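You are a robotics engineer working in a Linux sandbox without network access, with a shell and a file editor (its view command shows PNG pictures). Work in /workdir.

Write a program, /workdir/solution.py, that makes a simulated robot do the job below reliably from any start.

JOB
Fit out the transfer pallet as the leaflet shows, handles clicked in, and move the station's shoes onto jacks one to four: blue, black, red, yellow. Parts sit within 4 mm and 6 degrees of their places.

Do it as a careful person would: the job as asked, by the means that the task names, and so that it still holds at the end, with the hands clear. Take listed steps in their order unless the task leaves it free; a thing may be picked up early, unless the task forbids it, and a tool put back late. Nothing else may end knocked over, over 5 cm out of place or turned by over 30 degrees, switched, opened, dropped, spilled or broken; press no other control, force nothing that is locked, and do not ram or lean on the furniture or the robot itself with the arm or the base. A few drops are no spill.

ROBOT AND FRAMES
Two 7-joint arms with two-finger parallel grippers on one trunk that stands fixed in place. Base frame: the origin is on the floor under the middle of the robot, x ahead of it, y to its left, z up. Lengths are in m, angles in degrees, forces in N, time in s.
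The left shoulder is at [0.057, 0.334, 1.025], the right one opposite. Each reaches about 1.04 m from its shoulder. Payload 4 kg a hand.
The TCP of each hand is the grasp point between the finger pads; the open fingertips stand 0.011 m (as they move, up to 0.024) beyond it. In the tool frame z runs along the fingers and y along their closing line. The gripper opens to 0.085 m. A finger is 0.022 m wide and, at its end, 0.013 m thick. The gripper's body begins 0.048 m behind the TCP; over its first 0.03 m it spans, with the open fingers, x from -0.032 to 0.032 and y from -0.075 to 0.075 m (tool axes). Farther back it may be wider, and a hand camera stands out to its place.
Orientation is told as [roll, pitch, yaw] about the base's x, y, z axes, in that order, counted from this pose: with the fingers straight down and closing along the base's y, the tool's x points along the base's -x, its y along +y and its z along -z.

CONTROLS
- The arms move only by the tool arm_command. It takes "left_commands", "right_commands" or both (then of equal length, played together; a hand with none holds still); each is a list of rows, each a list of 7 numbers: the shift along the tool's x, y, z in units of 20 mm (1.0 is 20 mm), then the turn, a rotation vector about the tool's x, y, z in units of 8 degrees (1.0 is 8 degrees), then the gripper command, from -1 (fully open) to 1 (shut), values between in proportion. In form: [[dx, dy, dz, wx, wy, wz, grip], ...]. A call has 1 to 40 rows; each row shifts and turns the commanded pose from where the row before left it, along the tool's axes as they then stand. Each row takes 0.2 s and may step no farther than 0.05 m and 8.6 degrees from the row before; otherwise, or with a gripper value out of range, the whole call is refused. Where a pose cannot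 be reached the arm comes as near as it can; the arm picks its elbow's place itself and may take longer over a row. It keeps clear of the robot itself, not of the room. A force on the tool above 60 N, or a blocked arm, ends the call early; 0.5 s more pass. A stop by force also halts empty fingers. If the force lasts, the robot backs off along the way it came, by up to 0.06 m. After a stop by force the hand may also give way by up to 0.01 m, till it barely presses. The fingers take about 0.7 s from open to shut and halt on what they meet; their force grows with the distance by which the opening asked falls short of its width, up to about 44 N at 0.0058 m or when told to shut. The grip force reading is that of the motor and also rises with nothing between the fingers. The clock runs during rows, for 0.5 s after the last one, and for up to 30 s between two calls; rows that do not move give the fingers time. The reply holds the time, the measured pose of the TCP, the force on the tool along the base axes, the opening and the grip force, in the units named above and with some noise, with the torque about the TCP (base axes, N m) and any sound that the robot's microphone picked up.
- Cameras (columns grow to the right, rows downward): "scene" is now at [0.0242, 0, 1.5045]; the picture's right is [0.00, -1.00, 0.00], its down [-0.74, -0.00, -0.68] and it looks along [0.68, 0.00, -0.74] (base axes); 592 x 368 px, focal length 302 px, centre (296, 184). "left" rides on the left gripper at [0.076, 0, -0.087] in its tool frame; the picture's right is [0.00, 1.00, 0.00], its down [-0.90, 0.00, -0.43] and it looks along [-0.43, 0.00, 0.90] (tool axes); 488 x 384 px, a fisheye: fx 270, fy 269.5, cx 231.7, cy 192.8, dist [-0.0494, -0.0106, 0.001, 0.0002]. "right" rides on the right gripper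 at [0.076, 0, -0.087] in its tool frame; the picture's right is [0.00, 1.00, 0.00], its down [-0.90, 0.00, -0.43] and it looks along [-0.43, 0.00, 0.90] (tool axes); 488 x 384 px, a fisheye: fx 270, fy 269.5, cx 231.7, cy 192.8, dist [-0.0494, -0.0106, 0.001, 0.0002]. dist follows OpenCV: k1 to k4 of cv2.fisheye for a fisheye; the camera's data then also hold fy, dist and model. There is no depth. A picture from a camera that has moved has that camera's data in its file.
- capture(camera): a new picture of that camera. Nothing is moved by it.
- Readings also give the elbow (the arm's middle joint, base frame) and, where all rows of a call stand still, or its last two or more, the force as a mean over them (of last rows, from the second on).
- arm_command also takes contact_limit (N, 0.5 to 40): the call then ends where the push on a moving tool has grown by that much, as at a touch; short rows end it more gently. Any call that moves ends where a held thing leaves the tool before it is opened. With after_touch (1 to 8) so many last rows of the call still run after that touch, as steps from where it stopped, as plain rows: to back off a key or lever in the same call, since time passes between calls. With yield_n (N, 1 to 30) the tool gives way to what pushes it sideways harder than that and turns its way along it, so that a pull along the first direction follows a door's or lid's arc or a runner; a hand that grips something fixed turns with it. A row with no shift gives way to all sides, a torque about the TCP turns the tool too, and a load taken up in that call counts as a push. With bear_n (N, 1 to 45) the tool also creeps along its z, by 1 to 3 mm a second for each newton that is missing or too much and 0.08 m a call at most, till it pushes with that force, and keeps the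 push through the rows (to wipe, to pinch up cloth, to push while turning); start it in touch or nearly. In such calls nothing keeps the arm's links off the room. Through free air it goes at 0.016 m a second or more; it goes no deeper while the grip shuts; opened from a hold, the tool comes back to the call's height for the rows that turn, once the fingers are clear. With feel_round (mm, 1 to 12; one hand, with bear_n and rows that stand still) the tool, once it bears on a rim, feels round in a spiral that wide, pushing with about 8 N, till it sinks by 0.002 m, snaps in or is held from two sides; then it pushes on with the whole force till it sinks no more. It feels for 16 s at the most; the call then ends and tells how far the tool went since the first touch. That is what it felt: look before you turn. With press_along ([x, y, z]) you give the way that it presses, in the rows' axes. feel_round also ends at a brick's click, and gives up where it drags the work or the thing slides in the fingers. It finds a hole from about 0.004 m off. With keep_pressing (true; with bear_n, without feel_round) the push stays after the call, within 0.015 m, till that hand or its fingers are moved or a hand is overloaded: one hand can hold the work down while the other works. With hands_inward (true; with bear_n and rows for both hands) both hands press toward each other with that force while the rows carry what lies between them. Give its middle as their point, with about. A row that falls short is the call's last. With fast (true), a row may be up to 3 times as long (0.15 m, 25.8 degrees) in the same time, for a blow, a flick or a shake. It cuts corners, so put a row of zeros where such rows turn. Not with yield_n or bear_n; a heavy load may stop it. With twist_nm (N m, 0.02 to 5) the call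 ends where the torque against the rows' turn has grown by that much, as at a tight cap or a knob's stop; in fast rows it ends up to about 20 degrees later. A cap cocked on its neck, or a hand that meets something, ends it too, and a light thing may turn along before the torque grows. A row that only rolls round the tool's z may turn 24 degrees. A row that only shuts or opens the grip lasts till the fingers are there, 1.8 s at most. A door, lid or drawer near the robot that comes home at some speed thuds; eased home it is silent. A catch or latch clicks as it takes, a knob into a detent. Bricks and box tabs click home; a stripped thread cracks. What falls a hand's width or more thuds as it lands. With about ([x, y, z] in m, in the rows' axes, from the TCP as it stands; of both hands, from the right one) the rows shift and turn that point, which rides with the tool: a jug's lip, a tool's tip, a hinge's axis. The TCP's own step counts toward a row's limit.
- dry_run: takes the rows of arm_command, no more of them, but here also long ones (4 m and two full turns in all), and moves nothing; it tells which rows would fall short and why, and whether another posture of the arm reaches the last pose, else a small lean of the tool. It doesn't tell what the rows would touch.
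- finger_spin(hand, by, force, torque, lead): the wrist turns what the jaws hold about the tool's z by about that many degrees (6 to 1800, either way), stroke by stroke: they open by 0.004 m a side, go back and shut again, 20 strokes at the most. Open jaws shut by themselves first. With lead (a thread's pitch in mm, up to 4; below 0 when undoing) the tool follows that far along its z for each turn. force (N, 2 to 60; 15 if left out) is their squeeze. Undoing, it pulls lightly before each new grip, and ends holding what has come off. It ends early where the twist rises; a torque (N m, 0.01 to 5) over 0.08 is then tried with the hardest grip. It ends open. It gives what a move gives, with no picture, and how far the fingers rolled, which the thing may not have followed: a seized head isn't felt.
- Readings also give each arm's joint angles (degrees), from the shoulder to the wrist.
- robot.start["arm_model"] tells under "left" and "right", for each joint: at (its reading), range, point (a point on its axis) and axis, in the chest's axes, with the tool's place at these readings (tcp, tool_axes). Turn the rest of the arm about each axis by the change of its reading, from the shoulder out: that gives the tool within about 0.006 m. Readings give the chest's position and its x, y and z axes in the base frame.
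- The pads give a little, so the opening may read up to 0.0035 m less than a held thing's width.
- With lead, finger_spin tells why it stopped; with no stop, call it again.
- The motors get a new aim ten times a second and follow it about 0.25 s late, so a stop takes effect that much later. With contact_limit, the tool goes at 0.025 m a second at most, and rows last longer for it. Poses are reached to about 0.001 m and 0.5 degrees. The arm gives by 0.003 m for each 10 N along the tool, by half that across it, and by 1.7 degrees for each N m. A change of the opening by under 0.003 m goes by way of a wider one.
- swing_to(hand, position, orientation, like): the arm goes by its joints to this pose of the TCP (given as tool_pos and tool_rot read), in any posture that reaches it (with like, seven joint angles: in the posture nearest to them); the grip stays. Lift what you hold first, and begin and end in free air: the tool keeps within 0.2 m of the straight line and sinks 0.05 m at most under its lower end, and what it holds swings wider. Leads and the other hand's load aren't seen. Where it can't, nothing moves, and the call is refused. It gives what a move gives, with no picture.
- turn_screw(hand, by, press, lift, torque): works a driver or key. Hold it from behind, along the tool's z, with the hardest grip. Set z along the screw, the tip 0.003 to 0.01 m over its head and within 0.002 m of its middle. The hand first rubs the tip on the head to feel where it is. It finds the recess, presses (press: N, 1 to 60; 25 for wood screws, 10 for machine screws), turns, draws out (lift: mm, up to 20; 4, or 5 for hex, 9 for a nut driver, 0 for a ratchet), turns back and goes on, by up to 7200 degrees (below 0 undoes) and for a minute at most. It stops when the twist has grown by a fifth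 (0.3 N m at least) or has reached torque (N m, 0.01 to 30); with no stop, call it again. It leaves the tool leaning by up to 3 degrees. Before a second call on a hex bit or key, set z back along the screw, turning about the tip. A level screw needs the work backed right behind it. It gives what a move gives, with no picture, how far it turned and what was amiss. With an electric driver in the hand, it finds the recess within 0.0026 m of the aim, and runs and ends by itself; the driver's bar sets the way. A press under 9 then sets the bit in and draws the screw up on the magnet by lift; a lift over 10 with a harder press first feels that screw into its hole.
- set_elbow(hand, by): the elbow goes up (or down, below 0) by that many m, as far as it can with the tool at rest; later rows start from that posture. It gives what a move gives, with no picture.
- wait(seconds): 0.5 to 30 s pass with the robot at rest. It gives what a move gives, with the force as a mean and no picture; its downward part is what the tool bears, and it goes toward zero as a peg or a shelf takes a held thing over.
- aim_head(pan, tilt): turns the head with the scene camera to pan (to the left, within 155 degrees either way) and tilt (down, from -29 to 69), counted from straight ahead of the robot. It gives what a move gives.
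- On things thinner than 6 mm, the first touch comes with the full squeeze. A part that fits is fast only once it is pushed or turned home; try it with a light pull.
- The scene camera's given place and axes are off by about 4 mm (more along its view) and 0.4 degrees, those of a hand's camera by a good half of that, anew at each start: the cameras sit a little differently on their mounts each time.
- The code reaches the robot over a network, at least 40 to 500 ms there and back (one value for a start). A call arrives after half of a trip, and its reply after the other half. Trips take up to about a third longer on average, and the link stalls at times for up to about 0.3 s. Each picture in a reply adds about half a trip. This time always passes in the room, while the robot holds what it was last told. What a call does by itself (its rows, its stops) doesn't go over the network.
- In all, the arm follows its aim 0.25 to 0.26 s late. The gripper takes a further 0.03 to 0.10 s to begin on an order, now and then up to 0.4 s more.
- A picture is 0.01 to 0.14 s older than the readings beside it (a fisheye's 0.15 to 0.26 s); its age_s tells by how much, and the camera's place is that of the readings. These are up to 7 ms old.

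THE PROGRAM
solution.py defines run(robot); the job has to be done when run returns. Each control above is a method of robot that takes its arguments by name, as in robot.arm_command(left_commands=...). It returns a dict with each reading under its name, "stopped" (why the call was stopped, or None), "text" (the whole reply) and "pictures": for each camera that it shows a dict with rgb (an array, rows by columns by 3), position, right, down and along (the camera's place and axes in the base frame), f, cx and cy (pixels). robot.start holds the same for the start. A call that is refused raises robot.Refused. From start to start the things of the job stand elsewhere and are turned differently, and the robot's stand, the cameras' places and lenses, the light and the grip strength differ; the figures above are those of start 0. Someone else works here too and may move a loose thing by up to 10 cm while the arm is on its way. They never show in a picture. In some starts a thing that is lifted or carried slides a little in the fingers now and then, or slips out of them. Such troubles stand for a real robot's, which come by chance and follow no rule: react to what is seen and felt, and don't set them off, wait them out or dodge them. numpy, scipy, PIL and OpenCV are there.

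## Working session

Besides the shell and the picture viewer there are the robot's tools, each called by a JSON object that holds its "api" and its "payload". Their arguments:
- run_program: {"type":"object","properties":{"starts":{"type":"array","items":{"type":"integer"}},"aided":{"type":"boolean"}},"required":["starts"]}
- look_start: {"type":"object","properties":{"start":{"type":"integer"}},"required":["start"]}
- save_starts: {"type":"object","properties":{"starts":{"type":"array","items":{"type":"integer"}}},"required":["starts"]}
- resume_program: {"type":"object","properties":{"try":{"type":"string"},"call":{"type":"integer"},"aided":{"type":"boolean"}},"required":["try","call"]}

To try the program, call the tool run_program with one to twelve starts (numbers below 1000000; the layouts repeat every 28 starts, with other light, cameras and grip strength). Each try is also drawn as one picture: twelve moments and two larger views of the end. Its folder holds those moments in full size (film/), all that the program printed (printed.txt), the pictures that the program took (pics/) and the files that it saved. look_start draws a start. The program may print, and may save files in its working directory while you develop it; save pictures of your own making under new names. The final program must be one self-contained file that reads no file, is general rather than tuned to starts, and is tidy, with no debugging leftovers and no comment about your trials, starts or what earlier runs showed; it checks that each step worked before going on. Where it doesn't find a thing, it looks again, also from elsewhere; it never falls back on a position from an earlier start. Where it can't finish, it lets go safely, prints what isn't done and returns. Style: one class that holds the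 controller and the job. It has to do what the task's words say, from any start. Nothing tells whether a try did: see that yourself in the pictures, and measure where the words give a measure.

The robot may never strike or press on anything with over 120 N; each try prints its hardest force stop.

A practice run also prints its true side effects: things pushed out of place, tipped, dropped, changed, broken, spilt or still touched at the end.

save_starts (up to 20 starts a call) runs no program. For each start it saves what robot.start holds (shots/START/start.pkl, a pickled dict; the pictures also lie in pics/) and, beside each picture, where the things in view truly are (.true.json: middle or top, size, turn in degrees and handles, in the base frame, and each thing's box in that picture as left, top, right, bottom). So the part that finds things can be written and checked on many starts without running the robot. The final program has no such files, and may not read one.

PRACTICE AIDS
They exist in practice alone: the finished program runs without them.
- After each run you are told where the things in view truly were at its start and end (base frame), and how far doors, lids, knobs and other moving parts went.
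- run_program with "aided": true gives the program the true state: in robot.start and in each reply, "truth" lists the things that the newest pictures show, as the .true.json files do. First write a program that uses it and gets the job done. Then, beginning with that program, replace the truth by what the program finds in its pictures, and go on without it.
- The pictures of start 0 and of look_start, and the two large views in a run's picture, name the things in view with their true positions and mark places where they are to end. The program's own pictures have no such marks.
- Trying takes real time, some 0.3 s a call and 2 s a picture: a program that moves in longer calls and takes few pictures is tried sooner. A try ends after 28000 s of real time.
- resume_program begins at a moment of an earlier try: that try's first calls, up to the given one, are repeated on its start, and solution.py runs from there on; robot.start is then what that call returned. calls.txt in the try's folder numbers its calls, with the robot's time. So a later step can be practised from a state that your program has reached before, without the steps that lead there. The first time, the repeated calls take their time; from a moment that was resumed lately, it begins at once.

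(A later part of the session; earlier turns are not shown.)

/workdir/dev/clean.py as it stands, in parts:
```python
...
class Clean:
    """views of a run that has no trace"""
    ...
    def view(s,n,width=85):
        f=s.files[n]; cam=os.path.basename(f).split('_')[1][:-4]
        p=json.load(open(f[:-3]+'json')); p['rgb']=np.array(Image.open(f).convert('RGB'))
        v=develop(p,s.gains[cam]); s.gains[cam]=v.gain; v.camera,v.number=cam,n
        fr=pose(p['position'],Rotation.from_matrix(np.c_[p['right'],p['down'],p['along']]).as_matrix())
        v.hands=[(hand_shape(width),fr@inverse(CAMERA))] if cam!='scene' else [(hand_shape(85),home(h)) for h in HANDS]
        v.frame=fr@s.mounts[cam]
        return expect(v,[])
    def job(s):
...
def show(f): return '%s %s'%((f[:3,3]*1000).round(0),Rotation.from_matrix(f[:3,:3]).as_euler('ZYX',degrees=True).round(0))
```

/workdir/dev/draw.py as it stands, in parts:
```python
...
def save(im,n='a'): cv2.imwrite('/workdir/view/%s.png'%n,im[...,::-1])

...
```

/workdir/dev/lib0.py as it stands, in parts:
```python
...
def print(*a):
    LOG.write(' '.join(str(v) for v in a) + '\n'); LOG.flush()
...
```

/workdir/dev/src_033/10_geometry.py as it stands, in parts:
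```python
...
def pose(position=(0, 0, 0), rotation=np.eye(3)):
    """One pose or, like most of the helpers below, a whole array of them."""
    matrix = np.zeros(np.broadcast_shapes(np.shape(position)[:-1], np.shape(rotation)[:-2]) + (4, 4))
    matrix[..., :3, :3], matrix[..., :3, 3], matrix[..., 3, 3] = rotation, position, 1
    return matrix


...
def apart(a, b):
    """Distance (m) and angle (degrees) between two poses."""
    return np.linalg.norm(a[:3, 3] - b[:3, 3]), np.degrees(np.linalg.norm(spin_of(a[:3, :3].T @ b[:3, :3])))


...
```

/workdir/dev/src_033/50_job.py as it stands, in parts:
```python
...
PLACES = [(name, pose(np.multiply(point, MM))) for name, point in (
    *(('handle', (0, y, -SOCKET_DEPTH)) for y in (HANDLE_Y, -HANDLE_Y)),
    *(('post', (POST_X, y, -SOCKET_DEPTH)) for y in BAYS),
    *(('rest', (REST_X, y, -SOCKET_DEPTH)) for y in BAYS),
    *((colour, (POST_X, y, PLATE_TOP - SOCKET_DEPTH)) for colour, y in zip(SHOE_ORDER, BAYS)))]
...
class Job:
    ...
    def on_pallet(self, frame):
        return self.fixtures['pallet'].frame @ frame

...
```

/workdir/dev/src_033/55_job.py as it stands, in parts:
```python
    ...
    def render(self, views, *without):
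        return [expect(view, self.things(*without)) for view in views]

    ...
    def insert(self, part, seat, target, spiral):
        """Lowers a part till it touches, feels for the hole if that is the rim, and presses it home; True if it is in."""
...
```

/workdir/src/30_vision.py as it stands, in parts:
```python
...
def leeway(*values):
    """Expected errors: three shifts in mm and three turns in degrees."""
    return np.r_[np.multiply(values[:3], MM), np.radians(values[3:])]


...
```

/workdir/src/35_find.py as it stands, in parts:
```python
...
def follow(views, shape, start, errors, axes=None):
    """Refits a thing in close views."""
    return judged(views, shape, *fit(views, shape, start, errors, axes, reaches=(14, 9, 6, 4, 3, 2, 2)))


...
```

{"api": "run_program", "payload": {"starts": [280,281,282,283,284,285,286,287,288]}}

```text
start 280: the program ran to its end; ended at 1371 s after 645 calls; force stops 0; side effects: none; picture: runs/034_start280/film.png
truly, at the start (base frame, m): jack post middle [0.593, 0.455, 0.774], turned 14.0 degrees; toe rest middle [0.525, -0.123, 0.788], turned 36.0 degrees; jack post middle [0.593, 0.28, 0.778], turned -90.0 degrees; toe rest middle [0.554, 0.344, 0.788], turned 145.0 degrees; jack post middle [0.593, 0.21, 0.778], turned -90.0 degrees; toe rest middle [0.544, -0.376, 0.788], turned -138.0 degrees; jack post middle [0.593, 0.14, 0.778], turned -90.0 degrees; toe rest middle [0.527, 0.104, 0.788], turned 41.0 degrees; small lasted shoe middle [0.811, 0.449, 0.763], turned -136.0 degrees; small lasted shoe middle [0.759, 0.281, 0.828], turned 180.0 degrees; small lasted shoe middle [0.759, 0.193, 0.828], turned 180.0 degrees; small lasted shoe middle [0.759, 0.105, 0.828], turned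 180.0 degrees; pallet handle middle [0.593, -0.205, 0.774], turned 0.0 degrees; pallet handle middle [0.593, -0.33, 0.774], turned 0.0 degrees; transfer pallet middle [0.76, -0.195, 0.752], turned -90.0 degrees
truly, at the end (base frame, m): jack post middle [0.818, -0.063, 0.784], turned 90.0 degrees; toe rest middle [0.702, -0.239, 0.798], turned 89.0 degrees; toe rest middle [0.702, -0.063, 0.798], turned 91.0 degrees; jack post middle [0.818, -0.239, 0.784], turned -90.0 degrees; toe rest middle [0.701, -0.327, 0.798], turned -89.0 degrees; jack post middle [0.818, -0.327, 0.784], turned -90.0 degrees; toe rest middle [0.702, -0.151, 0.798], turned 89.0 degrees; small lasted shoe middle [0.759, -0.238, 0.841], turned 180.0 degrees; small lasted shoe middle [0.758, -0.061, 0.841], turned 180.0 degrees; small lasted shoe middle [0.759, -0.326, 0.841], turned -179.0 degrees; small lasted shoe middle [0.759, -0.148, 0.841], turned 178.0 degrees; pallet handle middle [0.76, 0.002, 0.781], turned -90.0 degrees; pallet handle middle [0.76, -0.392, 0.781], turned 90.0 degrees
Setback: the rest has slid in the fingers
Setback: the rest has slid in the fingers
Setback: the rest has left the right hand
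Setback: the right hand did not get where it was sent
The pallet is fitted out.

start 281: the program ran to its end; ended at 1552 s after 767 calls; force stops 0; side effects: none; picture: runs/034_start281/film.png
truly, at the start (base frame, m): jack post middle [0.545, 0.23, 0.774], turned -175.0 degrees; toe rest middle [0.551, -0.088, 0.788], turned 168.0 degrees; jack post middle [0.67, 0.437, 0.774], turned -92.0 degrees; toe rest middle [0.539, -0.216, 0.788], turned -82.0 degrees; jack post middle [0.551, 0.411, 0.774], turned -124.0 degrees; toe rest middle [0.546, -0.385, 0.788], turned -113.0 degrees; jack post middle [0.593, 0.09, 0.778], turned -90.0 degrees; toe rest middle [0.555, -0.051, 0.788], turned -172.0 degrees; small lasted shoe middle [0.763, 0.381, 0.774], turned -104.0 degrees; small lasted shoe middle [0.759, 0.231, 0.828], turned 180.0 degrees; small lasted shoe middle [0.759, 0.143, 0.828], turned 180.0 degrees; small lasted shoe middle [0.759, 0.055, 0.828], turned 180.0 degrees; pallet handle middle [0.593, -0.255, 0.774], turned 0.0 degrees; pallet handle middle [0.593, -0.38, 0.774], turned 0.0 degrees; transfer pallet middle [0.76, -0.245, 0.752], turned -90.0 degrees
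truly, at the end (base frame, m): jack post middle [0.818, -0.378, 0.784], turned -90.0 degrees; toe rest middle [0.701, -0.201, 0.798], turned -90.0 degrees; jack post middle [0.818, -0.113, 0.784], turned -90.0 degrees; toe rest middle [0.701, -0.288, 0.798], turned -90.0 degrees; toe rest middle [0.702, -0.377, 0.798], turned -90.0 degrees; jack post middle [0.817, -0.289, 0.784], turned -90.0 degrees; toe rest middle [0.703, -0.113, 0.798], turned 91.0 degrees; small lasted shoe middle [0.758, -0.287, 0.841], turned 180.0 degrees; small lasted shoe middle [0.76, -0.111, 0.841], turned -180.0 degrees; small lasted shoe middle [0.759, -0.376, 0.841], turned 180.0 degrees; small lasted shoe middle [0.759, -0.198, 0.841], turned 179.0 degrees; pallet handle middle [0.76, -0.048, 0.781], turned -90.0 degrees; pallet handle middle [0.76, -0.442, 0.781], turned 90.0 degrees; scrap tray middle [0.645, 0.9, 0.755], turned -90.0 degrees
Setback: the post has left the right hand
Setback: the rest has left the right hand
Setback: the left hand did not shut on the rest
Setback: the blue has slid in the fingers
The pallet is fitted out.

start 282: the program ran to its end; ended at 2233 s after 1021 calls; force stops 0; side effects: none; picture: runs/034_start282/film.png
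truly, at the start (base frame, m): jack post middle [0.658, 0.333, 0.774], turned 153.0 degrees; toe rest middle [0.633, -0.122, 0.788], turned -29.0 degrees; jack post middle [0.569, 0.284, 0.774], turned 162.0 degrees; toe rest middle [0.523, -0.345, 0.788], turned -69.0 degrees; jack post middle [0.55, 0.117, 0.774], turned -141.0 degrees; toe rest middle [0.633, -0.288, 0.788], turned 166.0 degrees; jack post middle [0.552, -0.102, 0.774], turned 162.0 degrees; toe rest middle [0.548, -0.392, 0.788], turned 60.0 degrees; small lasted shoe middle [0.749, 0.283, 0.771], turned -64.0 degrees; small lasted shoe middle [0.759, 0.131, 0.828], turned 180.0 degrees; small lasted shoe middle [0.759, 0.043, 0.828], turned 180.0 degrees; small lasted shoe middle [0.759, -0.045, 0.828], turned 180.0 degrees; pallet handle middle [0.593, -0.355, 0.774], turned 0.0 degrees; pallet handle middle [0.593, -0.48, 0.774], turned 0.0 degrees
truly, at the end (base frame, m): jack post middle [0.819, -0.301, 0.784], turned -91.0 degrees; toe rest middle [0.701, -0.213, 0.798], turned 91.0 degrees; jack post middle [0.818, -0.214, 0.784], turned -91.0 degrees; toe rest middle [0.702, -0.389, 0.798], turned -89.0 degrees; jack post middle [0.818, -0.389, 0.784], turned 89.0 degrees; toe rest middle [0.705, -0.301, 0.799], turned -90.0 degrees; jack post middle [0.818, -0.477, 0.784], turned 90.0 degrees; toe rest middle [0.702, -0.477, 0.798], turned -90.0 degrees; small lasted shoe middle [0.759, -0.387, 0.841], turned 180.0 degrees; small lasted shoe middle [0.759, -0.21, 0.841], turned 178.0 degrees; small lasted shoe middle [0.759, -0.474, 0.841], turned 179.0 degrees; small lasted shoe middle [0.76, -0.298, 0.841], turned 178.0 degrees; pallet handle middle [0.76, -0.148, 0.781], turned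 90.0 degrees; pallet handle middle [0.76, -0.542, 0.781], turned 90.0 degrees; scrap tray middle [0.645, 0.8, 0.755], turned -90.0 degrees
Setback: the handle has slid in the fingers
Setback: the handle has left the right hand
Setback: the black has slid in the fingers
Setback: the black has slid in the fingers
Setback: the post has left the left hand
Setback: the black has slid in the fingers
The pallet is fitted out.

start 283: the program ran to its end; ended at 1109 s after 519 calls; force stops 0; side effects: none; picture: runs/034_start283/film.png
truly, at the start (base frame, m): jack post middle [0.593, 0.3, 0.778], turned -90.0 degrees; toe rest middle [0.638, -0.16, 0.788], turned -39.0 degrees; jack post middle [0.593, 0.23, 0.778], turned -90.0 degrees; toe rest middle [0.531, 0.183, 0.788], turned -65.0 degrees; jack post middle [0.61, 0.429, 0.774], turned -175.0 degrees; toe rest middle [0.549, -0.337, 0.788], turned 16.0 degrees; jack post middle [0.593, 0.09, 0.778], turned -90.0 degrees; toe rest middle [0.527, 0.03, 0.788], turned -15.0 degrees; small lasted shoe middle [0.825, 0.425, 0.772], turned 20.0 degrees; small lasted shoe middle [0.759, 0.231, 0.828], turned 180.0 degrees; small lasted shoe middle [0.759, 0.143, 0.828], turned 180.0 degrees; small lasted shoe middle [0.759, 0.055, 0.828], turned 180.0 degrees; pallet handle middle [0.593, -0.255, 0.774], turned 0.0 degrees; pallet handle middle [0.593, -0.38, 0.774], turned 0.0 degrees
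truly, at the end (base frame, m): jack post middle [0.819, -0.201, 0.784], turned -90.0 degrees; toe rest middle [0.702, -0.289, 0.798], turned 90.0 degrees; jack post middle [0.818, -0.289, 0.784], turned -90.0 degrees; toe rest middle [0.701, -0.112, 0.798], turned -90.0 degrees; jack post middle [0.818, -0.113, 0.784], turned -91.0 degrees; toe rest middle [0.702, -0.377, 0.798], turned -90.0 degrees; jack post middle [0.818, -0.377, 0.784], turned -90.0 degrees; toe rest middle [0.702, -0.201, 0.798], turned 90.0 degrees; small lasted shoe middle [0.76, -0.287, 0.841], turned 180.0 degrees; small lasted shoe middle [0.759, -0.11, 0.841], turned 179.0 degrees; small lasted shoe middle [0.759, -0.375, 0.841], turned -180.0 degrees; small lasted shoe middle [0.76, -0.2, 0.841], turned -179.0 degrees; pallet handle middle [0.76, -0.048, 0.781], turned -90.0 degrees; pallet handle middle [0.76, -0.442, 0.781], turned -90.0 degrees; scrap tray middle [0.645, 0.9, 0.755], turned -90.0 degrees
The pallet is fitted out.

start 284: the program ran to its end; ended at 1364 s after 680 calls; force stops 0; side effects: none; picture: runs/034_start284/film.png
truly, at the start (base frame, m): jack post middle [0.593, 0.35, 0.778], turned -90.0 degrees; toe rest middle [0.629, 0.012, 0.788], turned 104.0 degrees; jack post middle [0.593, 0.28, 0.778], turned -90.0 degrees; toe rest middle [0.532, -0.066, 0.788], turned -97.0 degrees; jack post middle [0.593, 0.21, 0.778], turned -90.0 degrees; toe rest middle [0.535, -0.36, 0.788], turned 168.0 degrees; jack post middle [0.586, 0.418, 0.774], turned -126.0 degrees; toe rest middle [0.556, -0.116, 0.788], turned 108.0 degrees; small lasted shoe middle [0.84, 0.507, 0.763], turned 164.0 degrees; small lasted shoe middle [0.759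, 0.281, 0.828], turned 180.0 degrees; small lasted shoe middle [0.759, 0.193, 0.828], turned 180.0 degrees; small lasted shoe middle [0.759, 0.105, 0.828], turned 180.0 degrees; pallet handle middle [0.593, -0.205, 0.774], turned 0.0 degrees; pallet handle middle [0.593, -0.33, 0.774], turned 0.0 degrees; transfer pallet middle [0.76, -0.195, 0.752], turned -90.0 degrees
truly, at the end (base frame, m): toe rest middle [0.703, -0.063, 0.798], turned 89.0 degrees; jack post middle [0.818, -0.239, 0.784], turned -90.0 degrees; toe rest middle [0.702, -0.151, 0.798], turned -90.0 degrees; jack post middle [0.818, -0.327, 0.784], turned -90.0 degrees; toe rest middle [0.701, -0.326, 0.798], turned -90.0 degrees; toe rest middle [0.702, -0.239, 0.798], turned 90.0 degrees; small lasted shoe middle [0.759, -0.237, 0.841], turned 180.0 degrees; small lasted shoe middle [0.759, -0.061, 0.841], turned -180.0 degrees; small lasted shoe middle [0.759, -0.325, 0.841], turned -180.0 degrees; small lasted shoe middle [0.759, -0.148, 0.841], turned 179.0 degrees; pallet handle middle [0.76, 0.002, 0.781], turned -90.0 degrees; pallet handle middle [0.76, -0.392, 0.781], turned 90.0 degrees
Setback: the right hand did not get where it was sent
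The pallet is fitted out.

start 285: the program ran to its end; ended at 1224 s after 594 calls; force stops 0; side effects: none; picture: runs/034_start285/film.png
truly, at the start (base frame, m): jack post middle [0.593, 0.25, 0.778], turned -90.0 degrees; toe rest middle [0.551, -0.058, 0.788], turned 169.0 degrees; jack post middle [0.593, 0.18, 0.778], turned -90.0 degrees; toe rest middle [0.554, -0.491, 0.788], turned 27.0 degrees; jack post middle [0.593, 0.11, 0.778], turned -90.0 degrees; toe rest middle [0.526, -0.006, 0.788], turned 60.0 degrees; jack post middle [0.626, 0.329, 0.774], turned -165.0 degrees; toe rest middle [0.524, -0.316, 0.788], turned 92.0 degrees; small lasted shoe middle [0.786, 0.393, 0.769], turned 43.0 degrees; small lasted shoe middle [0.759, 0.181, 0.828], turned 180.0 degrees; small lasted shoe middle [0.759, 0.093, 0.828], turned 180.0 degrees; small lasted shoe middle [0.759, 0.005, 0.828], turned 180.0 degrees; pallet handle middle [0.593, -0.305, 0.774], turned 0.0 degrees; pallet handle middle [0.593, -0.43, 0.774], turned 0.0 degrees; transfer pallet middle [0.76, -0.295, 0.752], turned -90.0 degrees
truly, at the end (base frame, m): jack post middle [0.818, -0.251, 0.784], turned -88.0 degrees; toe rest middle [0.702, -0.251, 0.798], turned -91.0 degrees; jack post middle [0.818, -0.338, 0.784], turned -90.0 degrees; toe rest middle [0.702, -0.426, 0.798], turned -90.0 degrees; jack post middle [0.817, -0.427, 0.784], turned -90.0 degrees; toe rest middle [0.702, -0.163, 0.798], turned 90.0 degrees; toe rest middle [0.702, -0.339, 0.798], turned -90.0 degrees; small lasted shoe middle [0.759, -0.336, 0.841], turned 179.0 degrees; small lasted shoe middle [0.759, -0.161, 0.841], turned 179.0 degrees; small lasted shoe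 middle [0.759, -0.426, 0.841], turned 180.0 degrees; small lasted shoe middle [0.758, -0.25, 0.841], turned -179.0 degrees; pallet handle middle [0.76, -0.098, 0.781], turned 90.0 degrees; pallet handle middle [0.76, -0.492, 0.781], turned 90.0 degrees; scrap tray middle [0.645, 0.85, 0.755], turned -90.0 degrees
Setback: the handle has left the right hand
Setback: the left hand met something on its way to the handle
The pallet is fitted out.

start 286: the program ran to its end; ended at 1019 s after 540 calls; force stops 0; side effects: none; picture: runs/034_start286/film.png
truly, at the start (base frame, m): jack post middle [0.543, 0.313, 0.774], turned -155.0 degrees; toe rest middle [0.541, -0.193, 0.788], turned -168.0 degrees; jack post middle [0.593, 0.23, 0.778], turned -90.0 degrees; toe rest middle [0.542, -0.053, 0.788], turned 74.0 degrees; jack post middle [0.639, 0.396, 0.774], turned 26.0 degrees; toe rest middle [0.537, -0.296, 0.788], turned -160.0 degrees; jack post middle [0.543, 0.077, 0.774], turned -1.0 degrees; toe rest middle [0.64, -0.335, 0.788], turned 94.0 degrees; small lasted shoe middle [0.769, 0.392, 0.772], turned -167.0 degrees; small lasted shoe middle [0.759, 0.231, 0.828], turned 180.0 degrees; small lasted shoe middle [0.759, 0.143, 0.828], turned 180.0 degrees; small lasted shoe middle [0.759, 0.055, 0.828], turned 180.0 degrees; pallet handle middle [0.593, -0.255, 0.774], turned 0.0 degrees; pallet handle middle [0.593, -0.38, 0.774], turned 0.0 degrees; transfer pallet middle [0.76, -0.245, 0.752], turned -90.0 degrees
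truly, at the end (base frame, m): toe rest middle [0.702, -0.201, 0.798], turned -89.0 degrees; jack post middle [0.818, -0.29, 0.784], turned -90.0 degrees; toe rest middle [0.702, -0.113, 0.798], turned -90.0 degrees; jack post middle [0.818, -0.113, 0.784], turned 90.0 degrees; toe rest middle [0.701, -0.289, 0.798], turned -90.0 degrees; jack post middle [0.818, -0.378, 0.784], turned -91.0 degrees; toe rest middle [0.702, -0.378, 0.798], turned 90.0 degrees; small lasted shoe middle [0.758, -0.287, 0.841], turned 180.0 degrees; small lasted shoe middle [0.759, -0.111, 0.841], turned -179.0 degrees; small lasted shoe middle [0.758, -0.374, 0.841], turned 179.0 degrees; small lasted shoe middle [0.759, -0.198, 0.841], turned 178.0 degrees; pallet handle middle [0.76, -0.048, 0.781], turned 90.0 degrees; pallet handle middle [0.76, -0.442, 0.781], turned -90.0 degrees; scrap tray middle [0.645, 0.9, 0.755], turned -90.0 degrees
The pallet is fitted out.

start 287: the program ran to its end; ended at 1165 s after 586 calls; force stops 0; side effects: none; picture: runs/034_start287/film.png
truly, at the start (base frame, m): jack post middle [0.593, 0.3, 0.778], turned -90.0 degrees; toe rest middle [0.644, 0.227, 0.788], turned 96.0 degrees; jack post middle [0.695, 0.436, 0.774], turned 103.0 degrees; toe rest middle [0.526, 0.042, 0.788], turned 158.0 degrees; jack post middle [0.593, 0.16, 0.778], turned -90.0 degrees; toe rest middle [0.527, 0.115, 0.788], turned 149.0 degrees; jack post middle [0.593, 0.09, 0.778], turned -90.0 degrees; toe rest middle [0.52, -0.239, 0.788], turned 129.0 degrees; small lasted shoe middle [0.839, 0.429, 0.765], turned -51.0 degrees; small lasted shoe middle [0.759, 0.231, 0.828], turned 180.0 degrees; small lasted shoe middle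 [0.759, 0.143, 0.828], turned 180.0 degrees; small lasted shoe middle [0.759, 0.055, 0.828], turned 180.0 degrees; pallet handle middle [0.593, -0.255, 0.774], turned 0.0 degrees; pallet handle middle [0.593, -0.38, 0.774], turned 0.0 degrees; transfer pallet middle [0.76, -0.245, 0.752], turned -90.0 degrees
truly, at the end (base frame, m): toe rest middle [0.702, -0.113, 0.798], turned 90.0 degrees; jack post middle [0.818, -0.113, 0.784], turned -89.0 degrees; toe rest middle [0.703, -0.289, 0.798], turned -90.0 degrees; jack post middle [0.818, -0.289, 0.784], turned -90.0 degrees; toe rest middle [0.702, -0.201, 0.798], turned -90.0 degrees; jack post middle [0.818, -0.377, 0.784], turned -91.0 degrees; toe rest middle [0.702, -0.377, 0.798], turned 90.0 degrees; small lasted shoe middle [0.759, -0.287, 0.841], turned 180.0 degrees; small lasted shoe middle [0.759, -0.113, 0.841], turned -179.0 degrees; small lasted shoe middle [0.76, -0.373, 0.841], turned 178.0 degrees; small lasted shoe middle [0.759, -0.199, 0.841], turned 180.0 degrees; pallet handle middle [0.76, -0.048, 0.781], turned -90.0 degrees; pallet handle middle [0.76, -0.442, 0.781], turned 90.0 degrees; scrap tray middle [0.645, 0.9, 0.755], turned -90.0 degrees
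Setback: the right hand did not get where it was sent
The pallet is fitted out.

start 288: the program ran to its end; ended at 1559 s after 716 calls; force stops 0; side effects: none; picture: runs/034_start288/film.png
truly, at the start (base frame, m): jack post middle [0.658, 0.315, 0.774], turned 144.0 degrees; toe rest middle [0.64, -0.071, 0.788], turned 103.0 degrees; jack post middle [0.639, 0.422, 0.774], turned -112.0 degrees; toe rest middle [0.637, -0.251, 0.788], turned -106.0 degrees; jack post middle [0.539, -0.051, 0.774], turned 164.0 degrees; toe rest middle [0.636, 0.097, 0.788], turned -9.0 degrees; jack post middle [0.539, 0.043, 0.774], turned 159.0 degrees; toe rest middle [0.655, -0.002, 0.788], turned 6.0 degrees; small lasted shoe middle [0.813, 0.433, 0.763], turned 167.0 degrees; small lasted shoe middle [0.545, 0.212, 0.772], turned -101.0 degrees; small lasted shoe middle [0.759, 0.143, 0.828], turned 180.0 degrees; small lasted shoe middle [0.759, 0.055, 0.828], turned 180.0 degrees; pallet handle middle [0.593, -0.255, 0.774], turned 0.0 degrees; pallet handle middle [0.593, -0.38, 0.774], turned 0.0 degrees; transfer pallet middle [0.76, -0.245, 0.752], turned -90.0 degrees
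truly, at the end (base frame, m): toe rest middle [0.702, -0.289, 0.798], turned 90.0 degrees; jack post middle [0.818, -0.114, 0.784], turned -90.0 degrees; toe rest middle [0.702, -0.377, 0.798], turned 90.0 degrees; jack post middle [0.818, -0.377, 0.784], turned 89.0 degrees; toe rest middle [0.702, -0.113, 0.798], turned 90.0 degrees; jack post middle [0.818, -0.289, 0.784], turned 90.0 degrees; toe rest middle [0.702, -0.201, 0.798], turned 90.0 degrees; small lasted shoe middle [0.759, -0.288, 0.841], turned -179.0 degrees; small lasted shoe middle [0.76, -0.112, 0.841], turned -180.0 degrees; small lasted shoe middle [0.759, -0.373, 0.841], turned 178.0 degrees; small lasted shoe middle [0.759, -0.2, 0.841], turned -180.0 degrees; pallet handle middle [0.76, -0.048, 0.781], turned 90.0 degrees; pallet handle middle [0.76, -0.442, 0.781], turned 90.0 degrees; scrap tray middle [0.645, 0.9, 0.755], turned -90.0 degrees
Setback: the post has left the right hand
Setback: the blue has slid in the fingers
Setback: the red has slid in the fingers
The pallet is fitted out.
```

```bash
cd /workdir; for s in 034_start284 034_start287 033_start278 034_start280 033_start276; do echo "== $s"; grep -n "swing_to\|set_elbow" runs/$s/calls.txt | cut -d: -f2 | tr '\n' ';'; echo; done; ls runs/034_start282/pics | tail -40; cat dev/clean.py; sed -n 268,445p src/55_job.py
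```

```text
== 034_start284
598 1180.4 s set_elbow;601 1183.2 s set_elbow;654 1303.8 s swing_to;
== 034_start287
559 1095.5 s swing_to;562 1098.8 s swing_to;
== 033_start278
3 13.6 s swing_to;428 1034.6 s swing_to;431 1039.4 s swing_to;457 1127.7 s swing_to;
== 034_start280
2 18.3 s swing_to;367 761.3 s swing_to;612 1269.0 s swing_to;615 1286.8 s swing_to;619 1293.4 s swing_to;625 1314.7 s swing_to;
== 033_start276
3 13.3 s swing_to;711 1502.3 s set_elbow;714 1505.6 s set_elbow;
916_left.json
916_left.png
921_right.json
921_right.png
925_right.json
925_right.png
929_right.json
929_right.png
934_right.json
934_right.png
939_left.json
939_left.png
942_left.json
942_left.png
944_right.json
944_right.png
950_left.json
950_left.png
953_left.json
953_left.png
955_right.json
955_right.png
960_left.json
960_left.png
964_left.json
964_left.png
968_left.json
968_left.png
973_left.json
973_left.png
976_left.json
976_left.png
979_left.json
979_left.png
989_left.json
989_left.png
995_right.json
995_right.png
999_right.json
999_right.png
import sys; sys.path.insert(0,'/workdir/dev')
from common import *
srcs()
from PIL import Image
class Clean:
    """views of a run that has no trace"""
    def __init__(s,d):
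        s.d='/workdir/runs/'+d
        s.files={int(os.path.basename(f).split('_')[0]):f for f in glob.glob(s.d+'/pics/*.png') if not os.path.basename(f).startswith('000')}
        s.ns=sorted(s.files); s.mounts={c:pose() for c in ('left','right','scene')}; s.gains={c:np.ones(3,np.float32) for c in s.mounts}
    def view(s,n,width=85):
        f=s.files[n]; cam=os.path.basename(f).split('_')[1][:-4]
        p=json.load(open(f[:-3]+'json')); p['rgb']=np.array(Image.open(f).convert('RGB'))
        v=develop(p,s.gains[cam]); s.gains[cam]=v.gain; v.camera,v.number=cam,n
        fr=pose(p['position'],Rotation.from_matrix(np.c_[p['right'],p['down'],p['along']]).as_matrix())
        v.hands=[(hand_shape(width),fr@inverse(CAMERA))] if cam!='scene' else [(hand_shape(85),home(h)) for h in HANDS]
        v.frame=fr@s.mounts[cam]
        return expect(v,[])
    def job(s):
        j=Job.__new__(Job); j.measured=lambda h:home(h)
        Job.__init__(j,SimpleNamespace(start={})); del j.measured
        j.reply={h+'_gripper_width':0.085 for h in HANDS}
        cache='/tmp/clean_%s.pkl'%os.path.basename(s.d)
        if os.path.exists(cache):
            s.mounts,j.bench,j.inland,fx,fr=pickle.load(open(cache,'rb'))
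            j.fixtures={k:SimpleNamespace(frame=f,shape=shape_of(k)) for k,f in fx.items()}
            for p,f in zip(j.parts,fr): p.frame=f
            return j
        views=[s.view(n) for n in s.ns[:17]]
        pallet=find_fixture(views[:9],'pallet',j.bench+PALLET_HEIGHT*MM,0.55,0.95)
        frame,errors=calibrate(views,shape_of('pallet'),pallet.frame)
        for v in views: v.frame=v.frame@errors[v.camera]
        s.mounts=errors; j.settle_in(views,frame)
        pickle.dump((s.mounts,j.bench,j.inland,{k:f.frame for k,f in j.fixtures.items()},[p.frame for p in j.parts]),open(cache,'wb'))
        return j
def show(f): return '%s %s'%((f[:3,3]*1000).round(0),Rotation.from_matrix(f[:3,:3]).as_euler('ZYX',degrees=True).round(0))
    def shoes_over(self, part):
        point = carry(part.frame, part.shape.middle)
        shoes = [other for other in self.parts if other.kind == 'shoe' != part.kind and other.frame is not None and not other.hand]
        return [shoe for shoe in shoes if np.linalg.norm((carry(shoe.frame, shoe.shape.probes) - point)[:, :2], axis=1).min() < 0.015]

    def locate(self, views, kinds=TELLTALES):
        """Finds lost parts in the views: first where they would be expected, then wherever their colours show."""
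        inside, ground = self.inland[::2, ::2] > -0.01, self.ground()
        spots = PLAN[::2, ::2][inside.any(axis=1)][:, inside.any(axis=0)]
        grid = (spots[:, :, None] + UP * (self.bench + np.arange(0.006, 0.15, 0.012))[:, None]).astype(np.float32)
        for kind in kinds:
            shape, tried = shape_of('leather' if kind == 'shoe' else kind), []
            hints = [[part.last] for part in self.lost(kind) if part.last is not None]
            hints += [[self.fixtures['station'].frame @ jack] for jack in JACKS if kind == 'shoe']
            for number in range(5):
                names = [part.name for part in self.lost(kind)]
                if not names:
                    break
                self.render(views)
                paints = [paint for paint in TELLTALES[kind] if number and (paint not in SHOE_ORDER or paint in names)]
                seeds = [(paint, seed) for paint in paints for seed in clusters(views, [paint], grid, shape.radius / 0.06, len(names) + 2 * number - 2)]
                for paint, seed in seeds:
                    if all(paint != old or np.linalg.norm(seed - spot) > 0.02 for old, spot in tried) and (close := nearest_views(views, seed)):
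                        tried.append((paint, seed))
                        hints.append(find_near(close, shape, seed, paint, ground))
                finds = [polish(close, shape, frames, ground) for frames in hints if (close := nearest_views(views, carry(frames[0], shape.middle)))]
                finds = [found.frame for found in sorted(finds, key=merit_of, reverse=True) if found.quality > 0.6 * SURE]
                hints = [[frame] for frame in finds if self.plausible(shape, frame) and not self.adopt(views, kind, shape, frame, SURE + 0.1 * (number < 2))]
            for part, (frame,) in zip(self.lost(kind), hints):
                part.hunch = frame

    def ground(self):
        return ground_map(self.fixtures, self.bench)

    def lost(self, kind):
        return [part for part in self.parts if part.kind == kind and part.frame is None]

    def plausible(self, shape, frame):
        """Whether a thing could rest at a pose: on the bench or on something else, and not inside it."""
        points = carry(frame, shape.skin)
        gaps = cKDTree(self.obstacles()).query(points, distance_upper_bound=0.01)[0]
        lowest = points[:, 2].min() - self.bench
        return (self.inland[plan_cells(carry(frame, shape.middle))] > -0.015 and lowest > -0.006 and buried(shape, frame, self.ground()) < 0.08
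                and min(lowest, gaps.min()) < 0.006 and (gaps < 0.004).mean() < 0.4)

    def adopt(self, views, kind, shape, frame, bar):
        """Gives a find of some quality to the lost part that it looks like; on the leaflet, or where the fingers have shut on
        nothing, it has to be better."""
        lost = self.lost(kind)
        close = self.render(nearest_views(views, carry(frame, shape.middle))) if lost else []
        if not close:
            return False
        found = refine(close, shape, frame, reaches=(3, 2))
        if kind == 'shoe':
            colour = max(SHOE_ORDER, key=lambda name: resemblance(close, shape_of(name), frame, [name])[0] - 0.15 * (name == 'black'))
            lost = [part for part in lost if part.name == colour]
        on_leaflet = cKDTree(carry(self.fixtures['leaflet'].frame, shape_of('leaflet').skin)).query(carry(frame, shape.probes))[0] < 0.015
        bar += 0.15 * (on_leaflet.mean() > 0.25 or any(kind == own != 'shoe' and apart(frame, old)[0] < 0.03 for own, old in self.phantoms))
        if not lost or found.quality < bar or found.covered < 0.9:
            return False
        part = min(lost, key=lambda part: np.inf if part.last is None else apart(part.last, frame)[0])
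        unmoved = part.last is not None and apart(part.last, frame)[0] < 0.004
        part.clicked, part.alarms = part.clicked and unmoved, (part.alarms + 1) * unmoved
        part.frame, part.searches = self.grounded(found.frame), 0
        return True

    def grounded(self, frame):
        """The pose, at the exact height of the ground, a socket or a jack if it stands upright about that high."""
        ground = self.ground()[plan_cells(frame[:3, 3])]
        jacks = self.bench + np.array([STATION_HEIGHT + PLATE_TOP - STATION_SINK, PALLET_HEIGHT + PLATE_TOP - SOCKET_DEPTH]) * MM
        drop = min(frame[2, 3] - np.r_[ground, max(ground - SOCKET_DEPTH * MM, self.bench), jacks], key=abs)
        return shifted(frame, -UP * drop) if frame[2, 2] > 0.9999 and abs(drop) < (0.004 if ground > self.bench else 0.007) else frame

    def search(self, part):
        """Looks for a part where it was last or where something like it has shown and, if that has failed, everywhere."""
        part.searches += 1
        if part.hunch is None or part.searches % 2 == 0:
            views = self.tour()
        else:
            point = carry(part.hunch, part.shape.middle)
            views = self.look_round('left' if point[1] > 0.03 else 'right', point) + [self.look('scene')]
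        self.refit(views, 'pallet', leeway(2, 2, 1, 0.01, 0.01, 0.5))
        for _ in range(2):
            self.review(views)
            if any(other.frame is None for other in self.parts):
                self.locate(views)

    def check(self):
        """A last look at the pallet from several sides, and under the toes: a shoe may have turned on its pin, or keep its rest leaning."""
        middle, front = carry(self.fixtures['pallet'].frame, [(0, 0, 0.04), (REST_X * MM, 0, 0.04)])
        views = self.look_round('right', middle) + self.look_round('right', front, 3, ahead=0.75)
        self.refit(views, 'pallet', leeway(2, 2, 1, 0.01, 0.01, 0.5))
        self.review(views)
        for part in [part for part in self.parts if part.kind in ('rest', 'shoe') and self.is_placed(part)]:
            lean, swivel = (4, 1) if part.kind == 'rest' else (0.01, 3)
            seen = follow(self.render(views, part), part.shape, part.frame, leeway(0.7, 0.7, 0.01, lean, lean, swivel), part.frame)
            if seen.match > STILL and (part.kind == 'shoe' or not sits(part, seen.frame, 0.003)):
                part.frame = seen.frame

    # ------------------------------------------------------------ handling

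    def fetch(self, part, plan):
        part.moves += 1
        pinned = part.kind == 'shoe' and part.frame[2, 2] > 0.99
        if plan.cost > 2 * LAST_RESORT and not pinned or part.slips > 2 and part.frame[2, 2] < 0.93:
            push = self.way_out(part)
            if np.isfinite(push.cost) and (not np.isfinite(plan.cost) or push.frees and part.pushes < 2 + part.moves / 3):
                return self.push(part, push)
        if not np.isfinite(plan.cost):
            self.lose(part)
            raise RuntimeError(f'no grip gets the {part.name} on its way')
        hand = plan.hand
        self.call_on(hand)
        self.travel(hand, backed(part.frame @ plan.grip.frame, APPROACH))
        self.close_on(hand, part, plan.grip)
        part.last = part.frame
        self.attach(hand, part, plan.grip)
        self.lift(part)
        self.sight_load(part)

    def lift(self, part):
        """Lifts a part out of where it rests. Where it catches it is rocked a little, and in the end left there."""
        hand, start, force = part.hand, self.aim[part.hand], 40 if part.clicked else 15
        part.clicked, part.presses = False, 0
        for _ in range(8):
            self.send(hand, through(self.aim[hand], *(within_reach(hand, tool) for tool in self.way_up(part)), stride=0.005), contact_limit=force)
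            if not self.reply['stopped']:
                return
            self.glide(hand, nudged(start, self.chance.normal(size=6) * leeway(0, 0, 0, 2, 2, 2), part.last), stride=0.005)
        self.glide(hand, start)
        part.shunned.append((hand, part.grip, 4))
        self.let_go(part)
        raise RuntimeError(f'the {part.name} is stuck')

    def close_on(self, hand, part, grip):
        """From the start of the way in: looks, goes in, looks again and shuts the fingers on a part."""
        try:
            self.set_opening(hand, grip.opening)
            for arrived in (False, True):
                self.sight_part(hand, part, arrived)
                tool = part.frame @ grip.frame
                if not arrived:
                    self.glide(hand, backed(tool, APPROACH))
                if not self.glide(hand, tool, stride=0.005, contact_limit=6) and not alike(self.aim[hand], tool, 0.004, 4):
                    part.shunned.append((hand, grip.frame, 4))
                    raise RuntimeError(f'the {hand} hand met something on its way to the {part.name}')
            self.set_opening(hand, 0.0)
            width = self.width(hand)
            if not max(0.004, grip.width - 0.010) < width < grip.width + 0.007:
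                part.shunned.append((hand, grip.frame, 4))
                self.set_opening(hand, grip.opening)
                if not part.hand:
                    self.phantoms += [(part.kind, part.frame)] * (width < 0.004)
                    self.lose(part)
                raise RuntimeError(f'the {hand} hand did not shut on the {part.name}')
        except RuntimeError:
            self.back_off(hand)
            raise

    def sight_part(self, hand, part, arrived):
        """Measures a part in a picture from the hand that is to take it, and checks on what stands around it."""
        view = self.look(hand)
        fresh = not arrived and not part.hand
        if fresh:
            known = len(self.things())
            self.review([view], part)
            if len(self.things()) < known:
                raise RuntimeError(f'something near the {part.name} has moved')
        seen = (track if fresh else follow)(self.render([view], part), part.shape, part.frame, *self.doubt(part, fresh))
        if seen.covered > 0.1 and missing(part, seen, STILL if fresh else STILL - 0.17):
            if not part.hand:
                self.lose(part)
            raise RuntimeError(f'the {part.name} is not where it was')
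        middle, before, part.frame = pose(part.shape.middle), part.frame, seen.frame
        if not alike(before @ middle, part.frame @ middle, 0.008, 10):
            raise RuntimeError(f'the {part.name} has shifted')

    def doubt(self, part, fresh):
```

View /workdir/runs/034_start282/film.png

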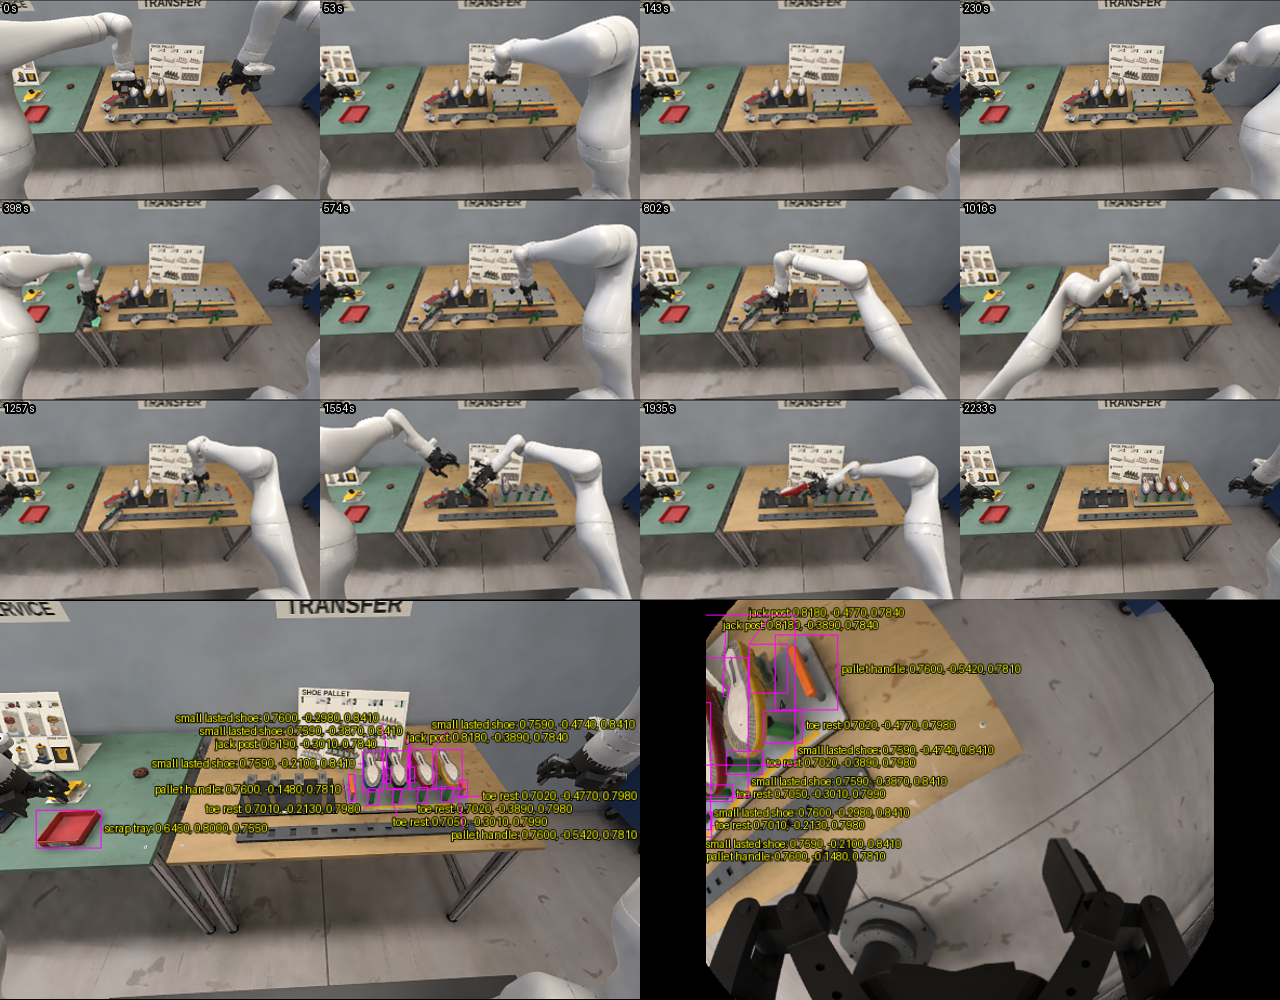

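```bash
cd /workdir; cat > dev/t89.py <<'E'
import sys; sys.path.insert(0,'/workdir/dev')
from clean import *
c=Clean('034_start282'); j=c.job()
ns=c.ns[-7:]; print(ns)
for p,(name,place) in zip(j.parts,PLACES): p.frame=j.on_pallet(place)
views=[c.view(n) for n in ns]
j.render(views)
print(show(j.fixtures['pallet'].frame))
for part in j.parts:
    if part.kind=='rest':
        seen=follow(j.render(views,part),part.shape,part.frame,leeway(0.7,0.7,0.01,4,4,1),part.frame)
        m=pose(part.shape.middle)
        print(show(part.frame@m),'->',show(seen.frame@m),'apart',apart(part.frame@m,seen.frame@m),round(seen.match,2), part.shape.middle)
ims=[np.array(Image.open(c.files[n]).convert('RGB')) for n in ns[-3:]]
Image.fromarray(np.concatenate(ims,1)).save('/tmp/t89.png')
E
timeout 500 python3 dev/t89.py; grep -n "SOCKET_DEPTH\b.*=\|def rest\|'rest'" src/20_models.py | head
```

```text
[1061, 1064, 1067, 1070, 1073, 1077, 1080]
[ 759. -345.  764.] [-0.  0. -0.]
[ 701. -213.  799.] [-0.  0. -0.] -> [ 700. -213.  799.] [-1. -1. -0.] apart (np.float64(0.0015046409767000611), np.float64(1.3580263192848234)) 0.71 [0.   0.   0.05]
[ 701. -301.  799.] [-0.  0. -0.] -> [ 704. -301.  799.] [-0.  4.  0.] apart (np.float64(0.002585843613928447), np.float64(3.624639884506374)) 0.72 [0.   0.   0.05]
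[ 701. -389.  799.] [-0.  0. -0.] -> [ 700. -389.  799.] [-0. -1. -1.] apart (np.float64(0.0013581417073909518), np.float64(1.1931608243057856)) 0.73 [0.   0.   0.05]
[ 701. -477.  799.] [-0.  0. -0.] -> [ 701. -477.  799.] [-0. -0. -0.] apart (np.float64(9.584327863099248e-05), np.float64(0.3559157707090071)) 0.72 [0.   0.   0.05]
8:SOCKET_DEPTH, STATION_SINK, PLATE_TOP, BAR_HEIGHT = 14, 10.5, 49, 53.5
42:def rest_solids():
83:    solids, grain = {'handle': (handle_solids, 3), 'post': (post_solids, 3), 'rest': (rest_solids, 3), 'pallet': (pallet_solids, 6),
```

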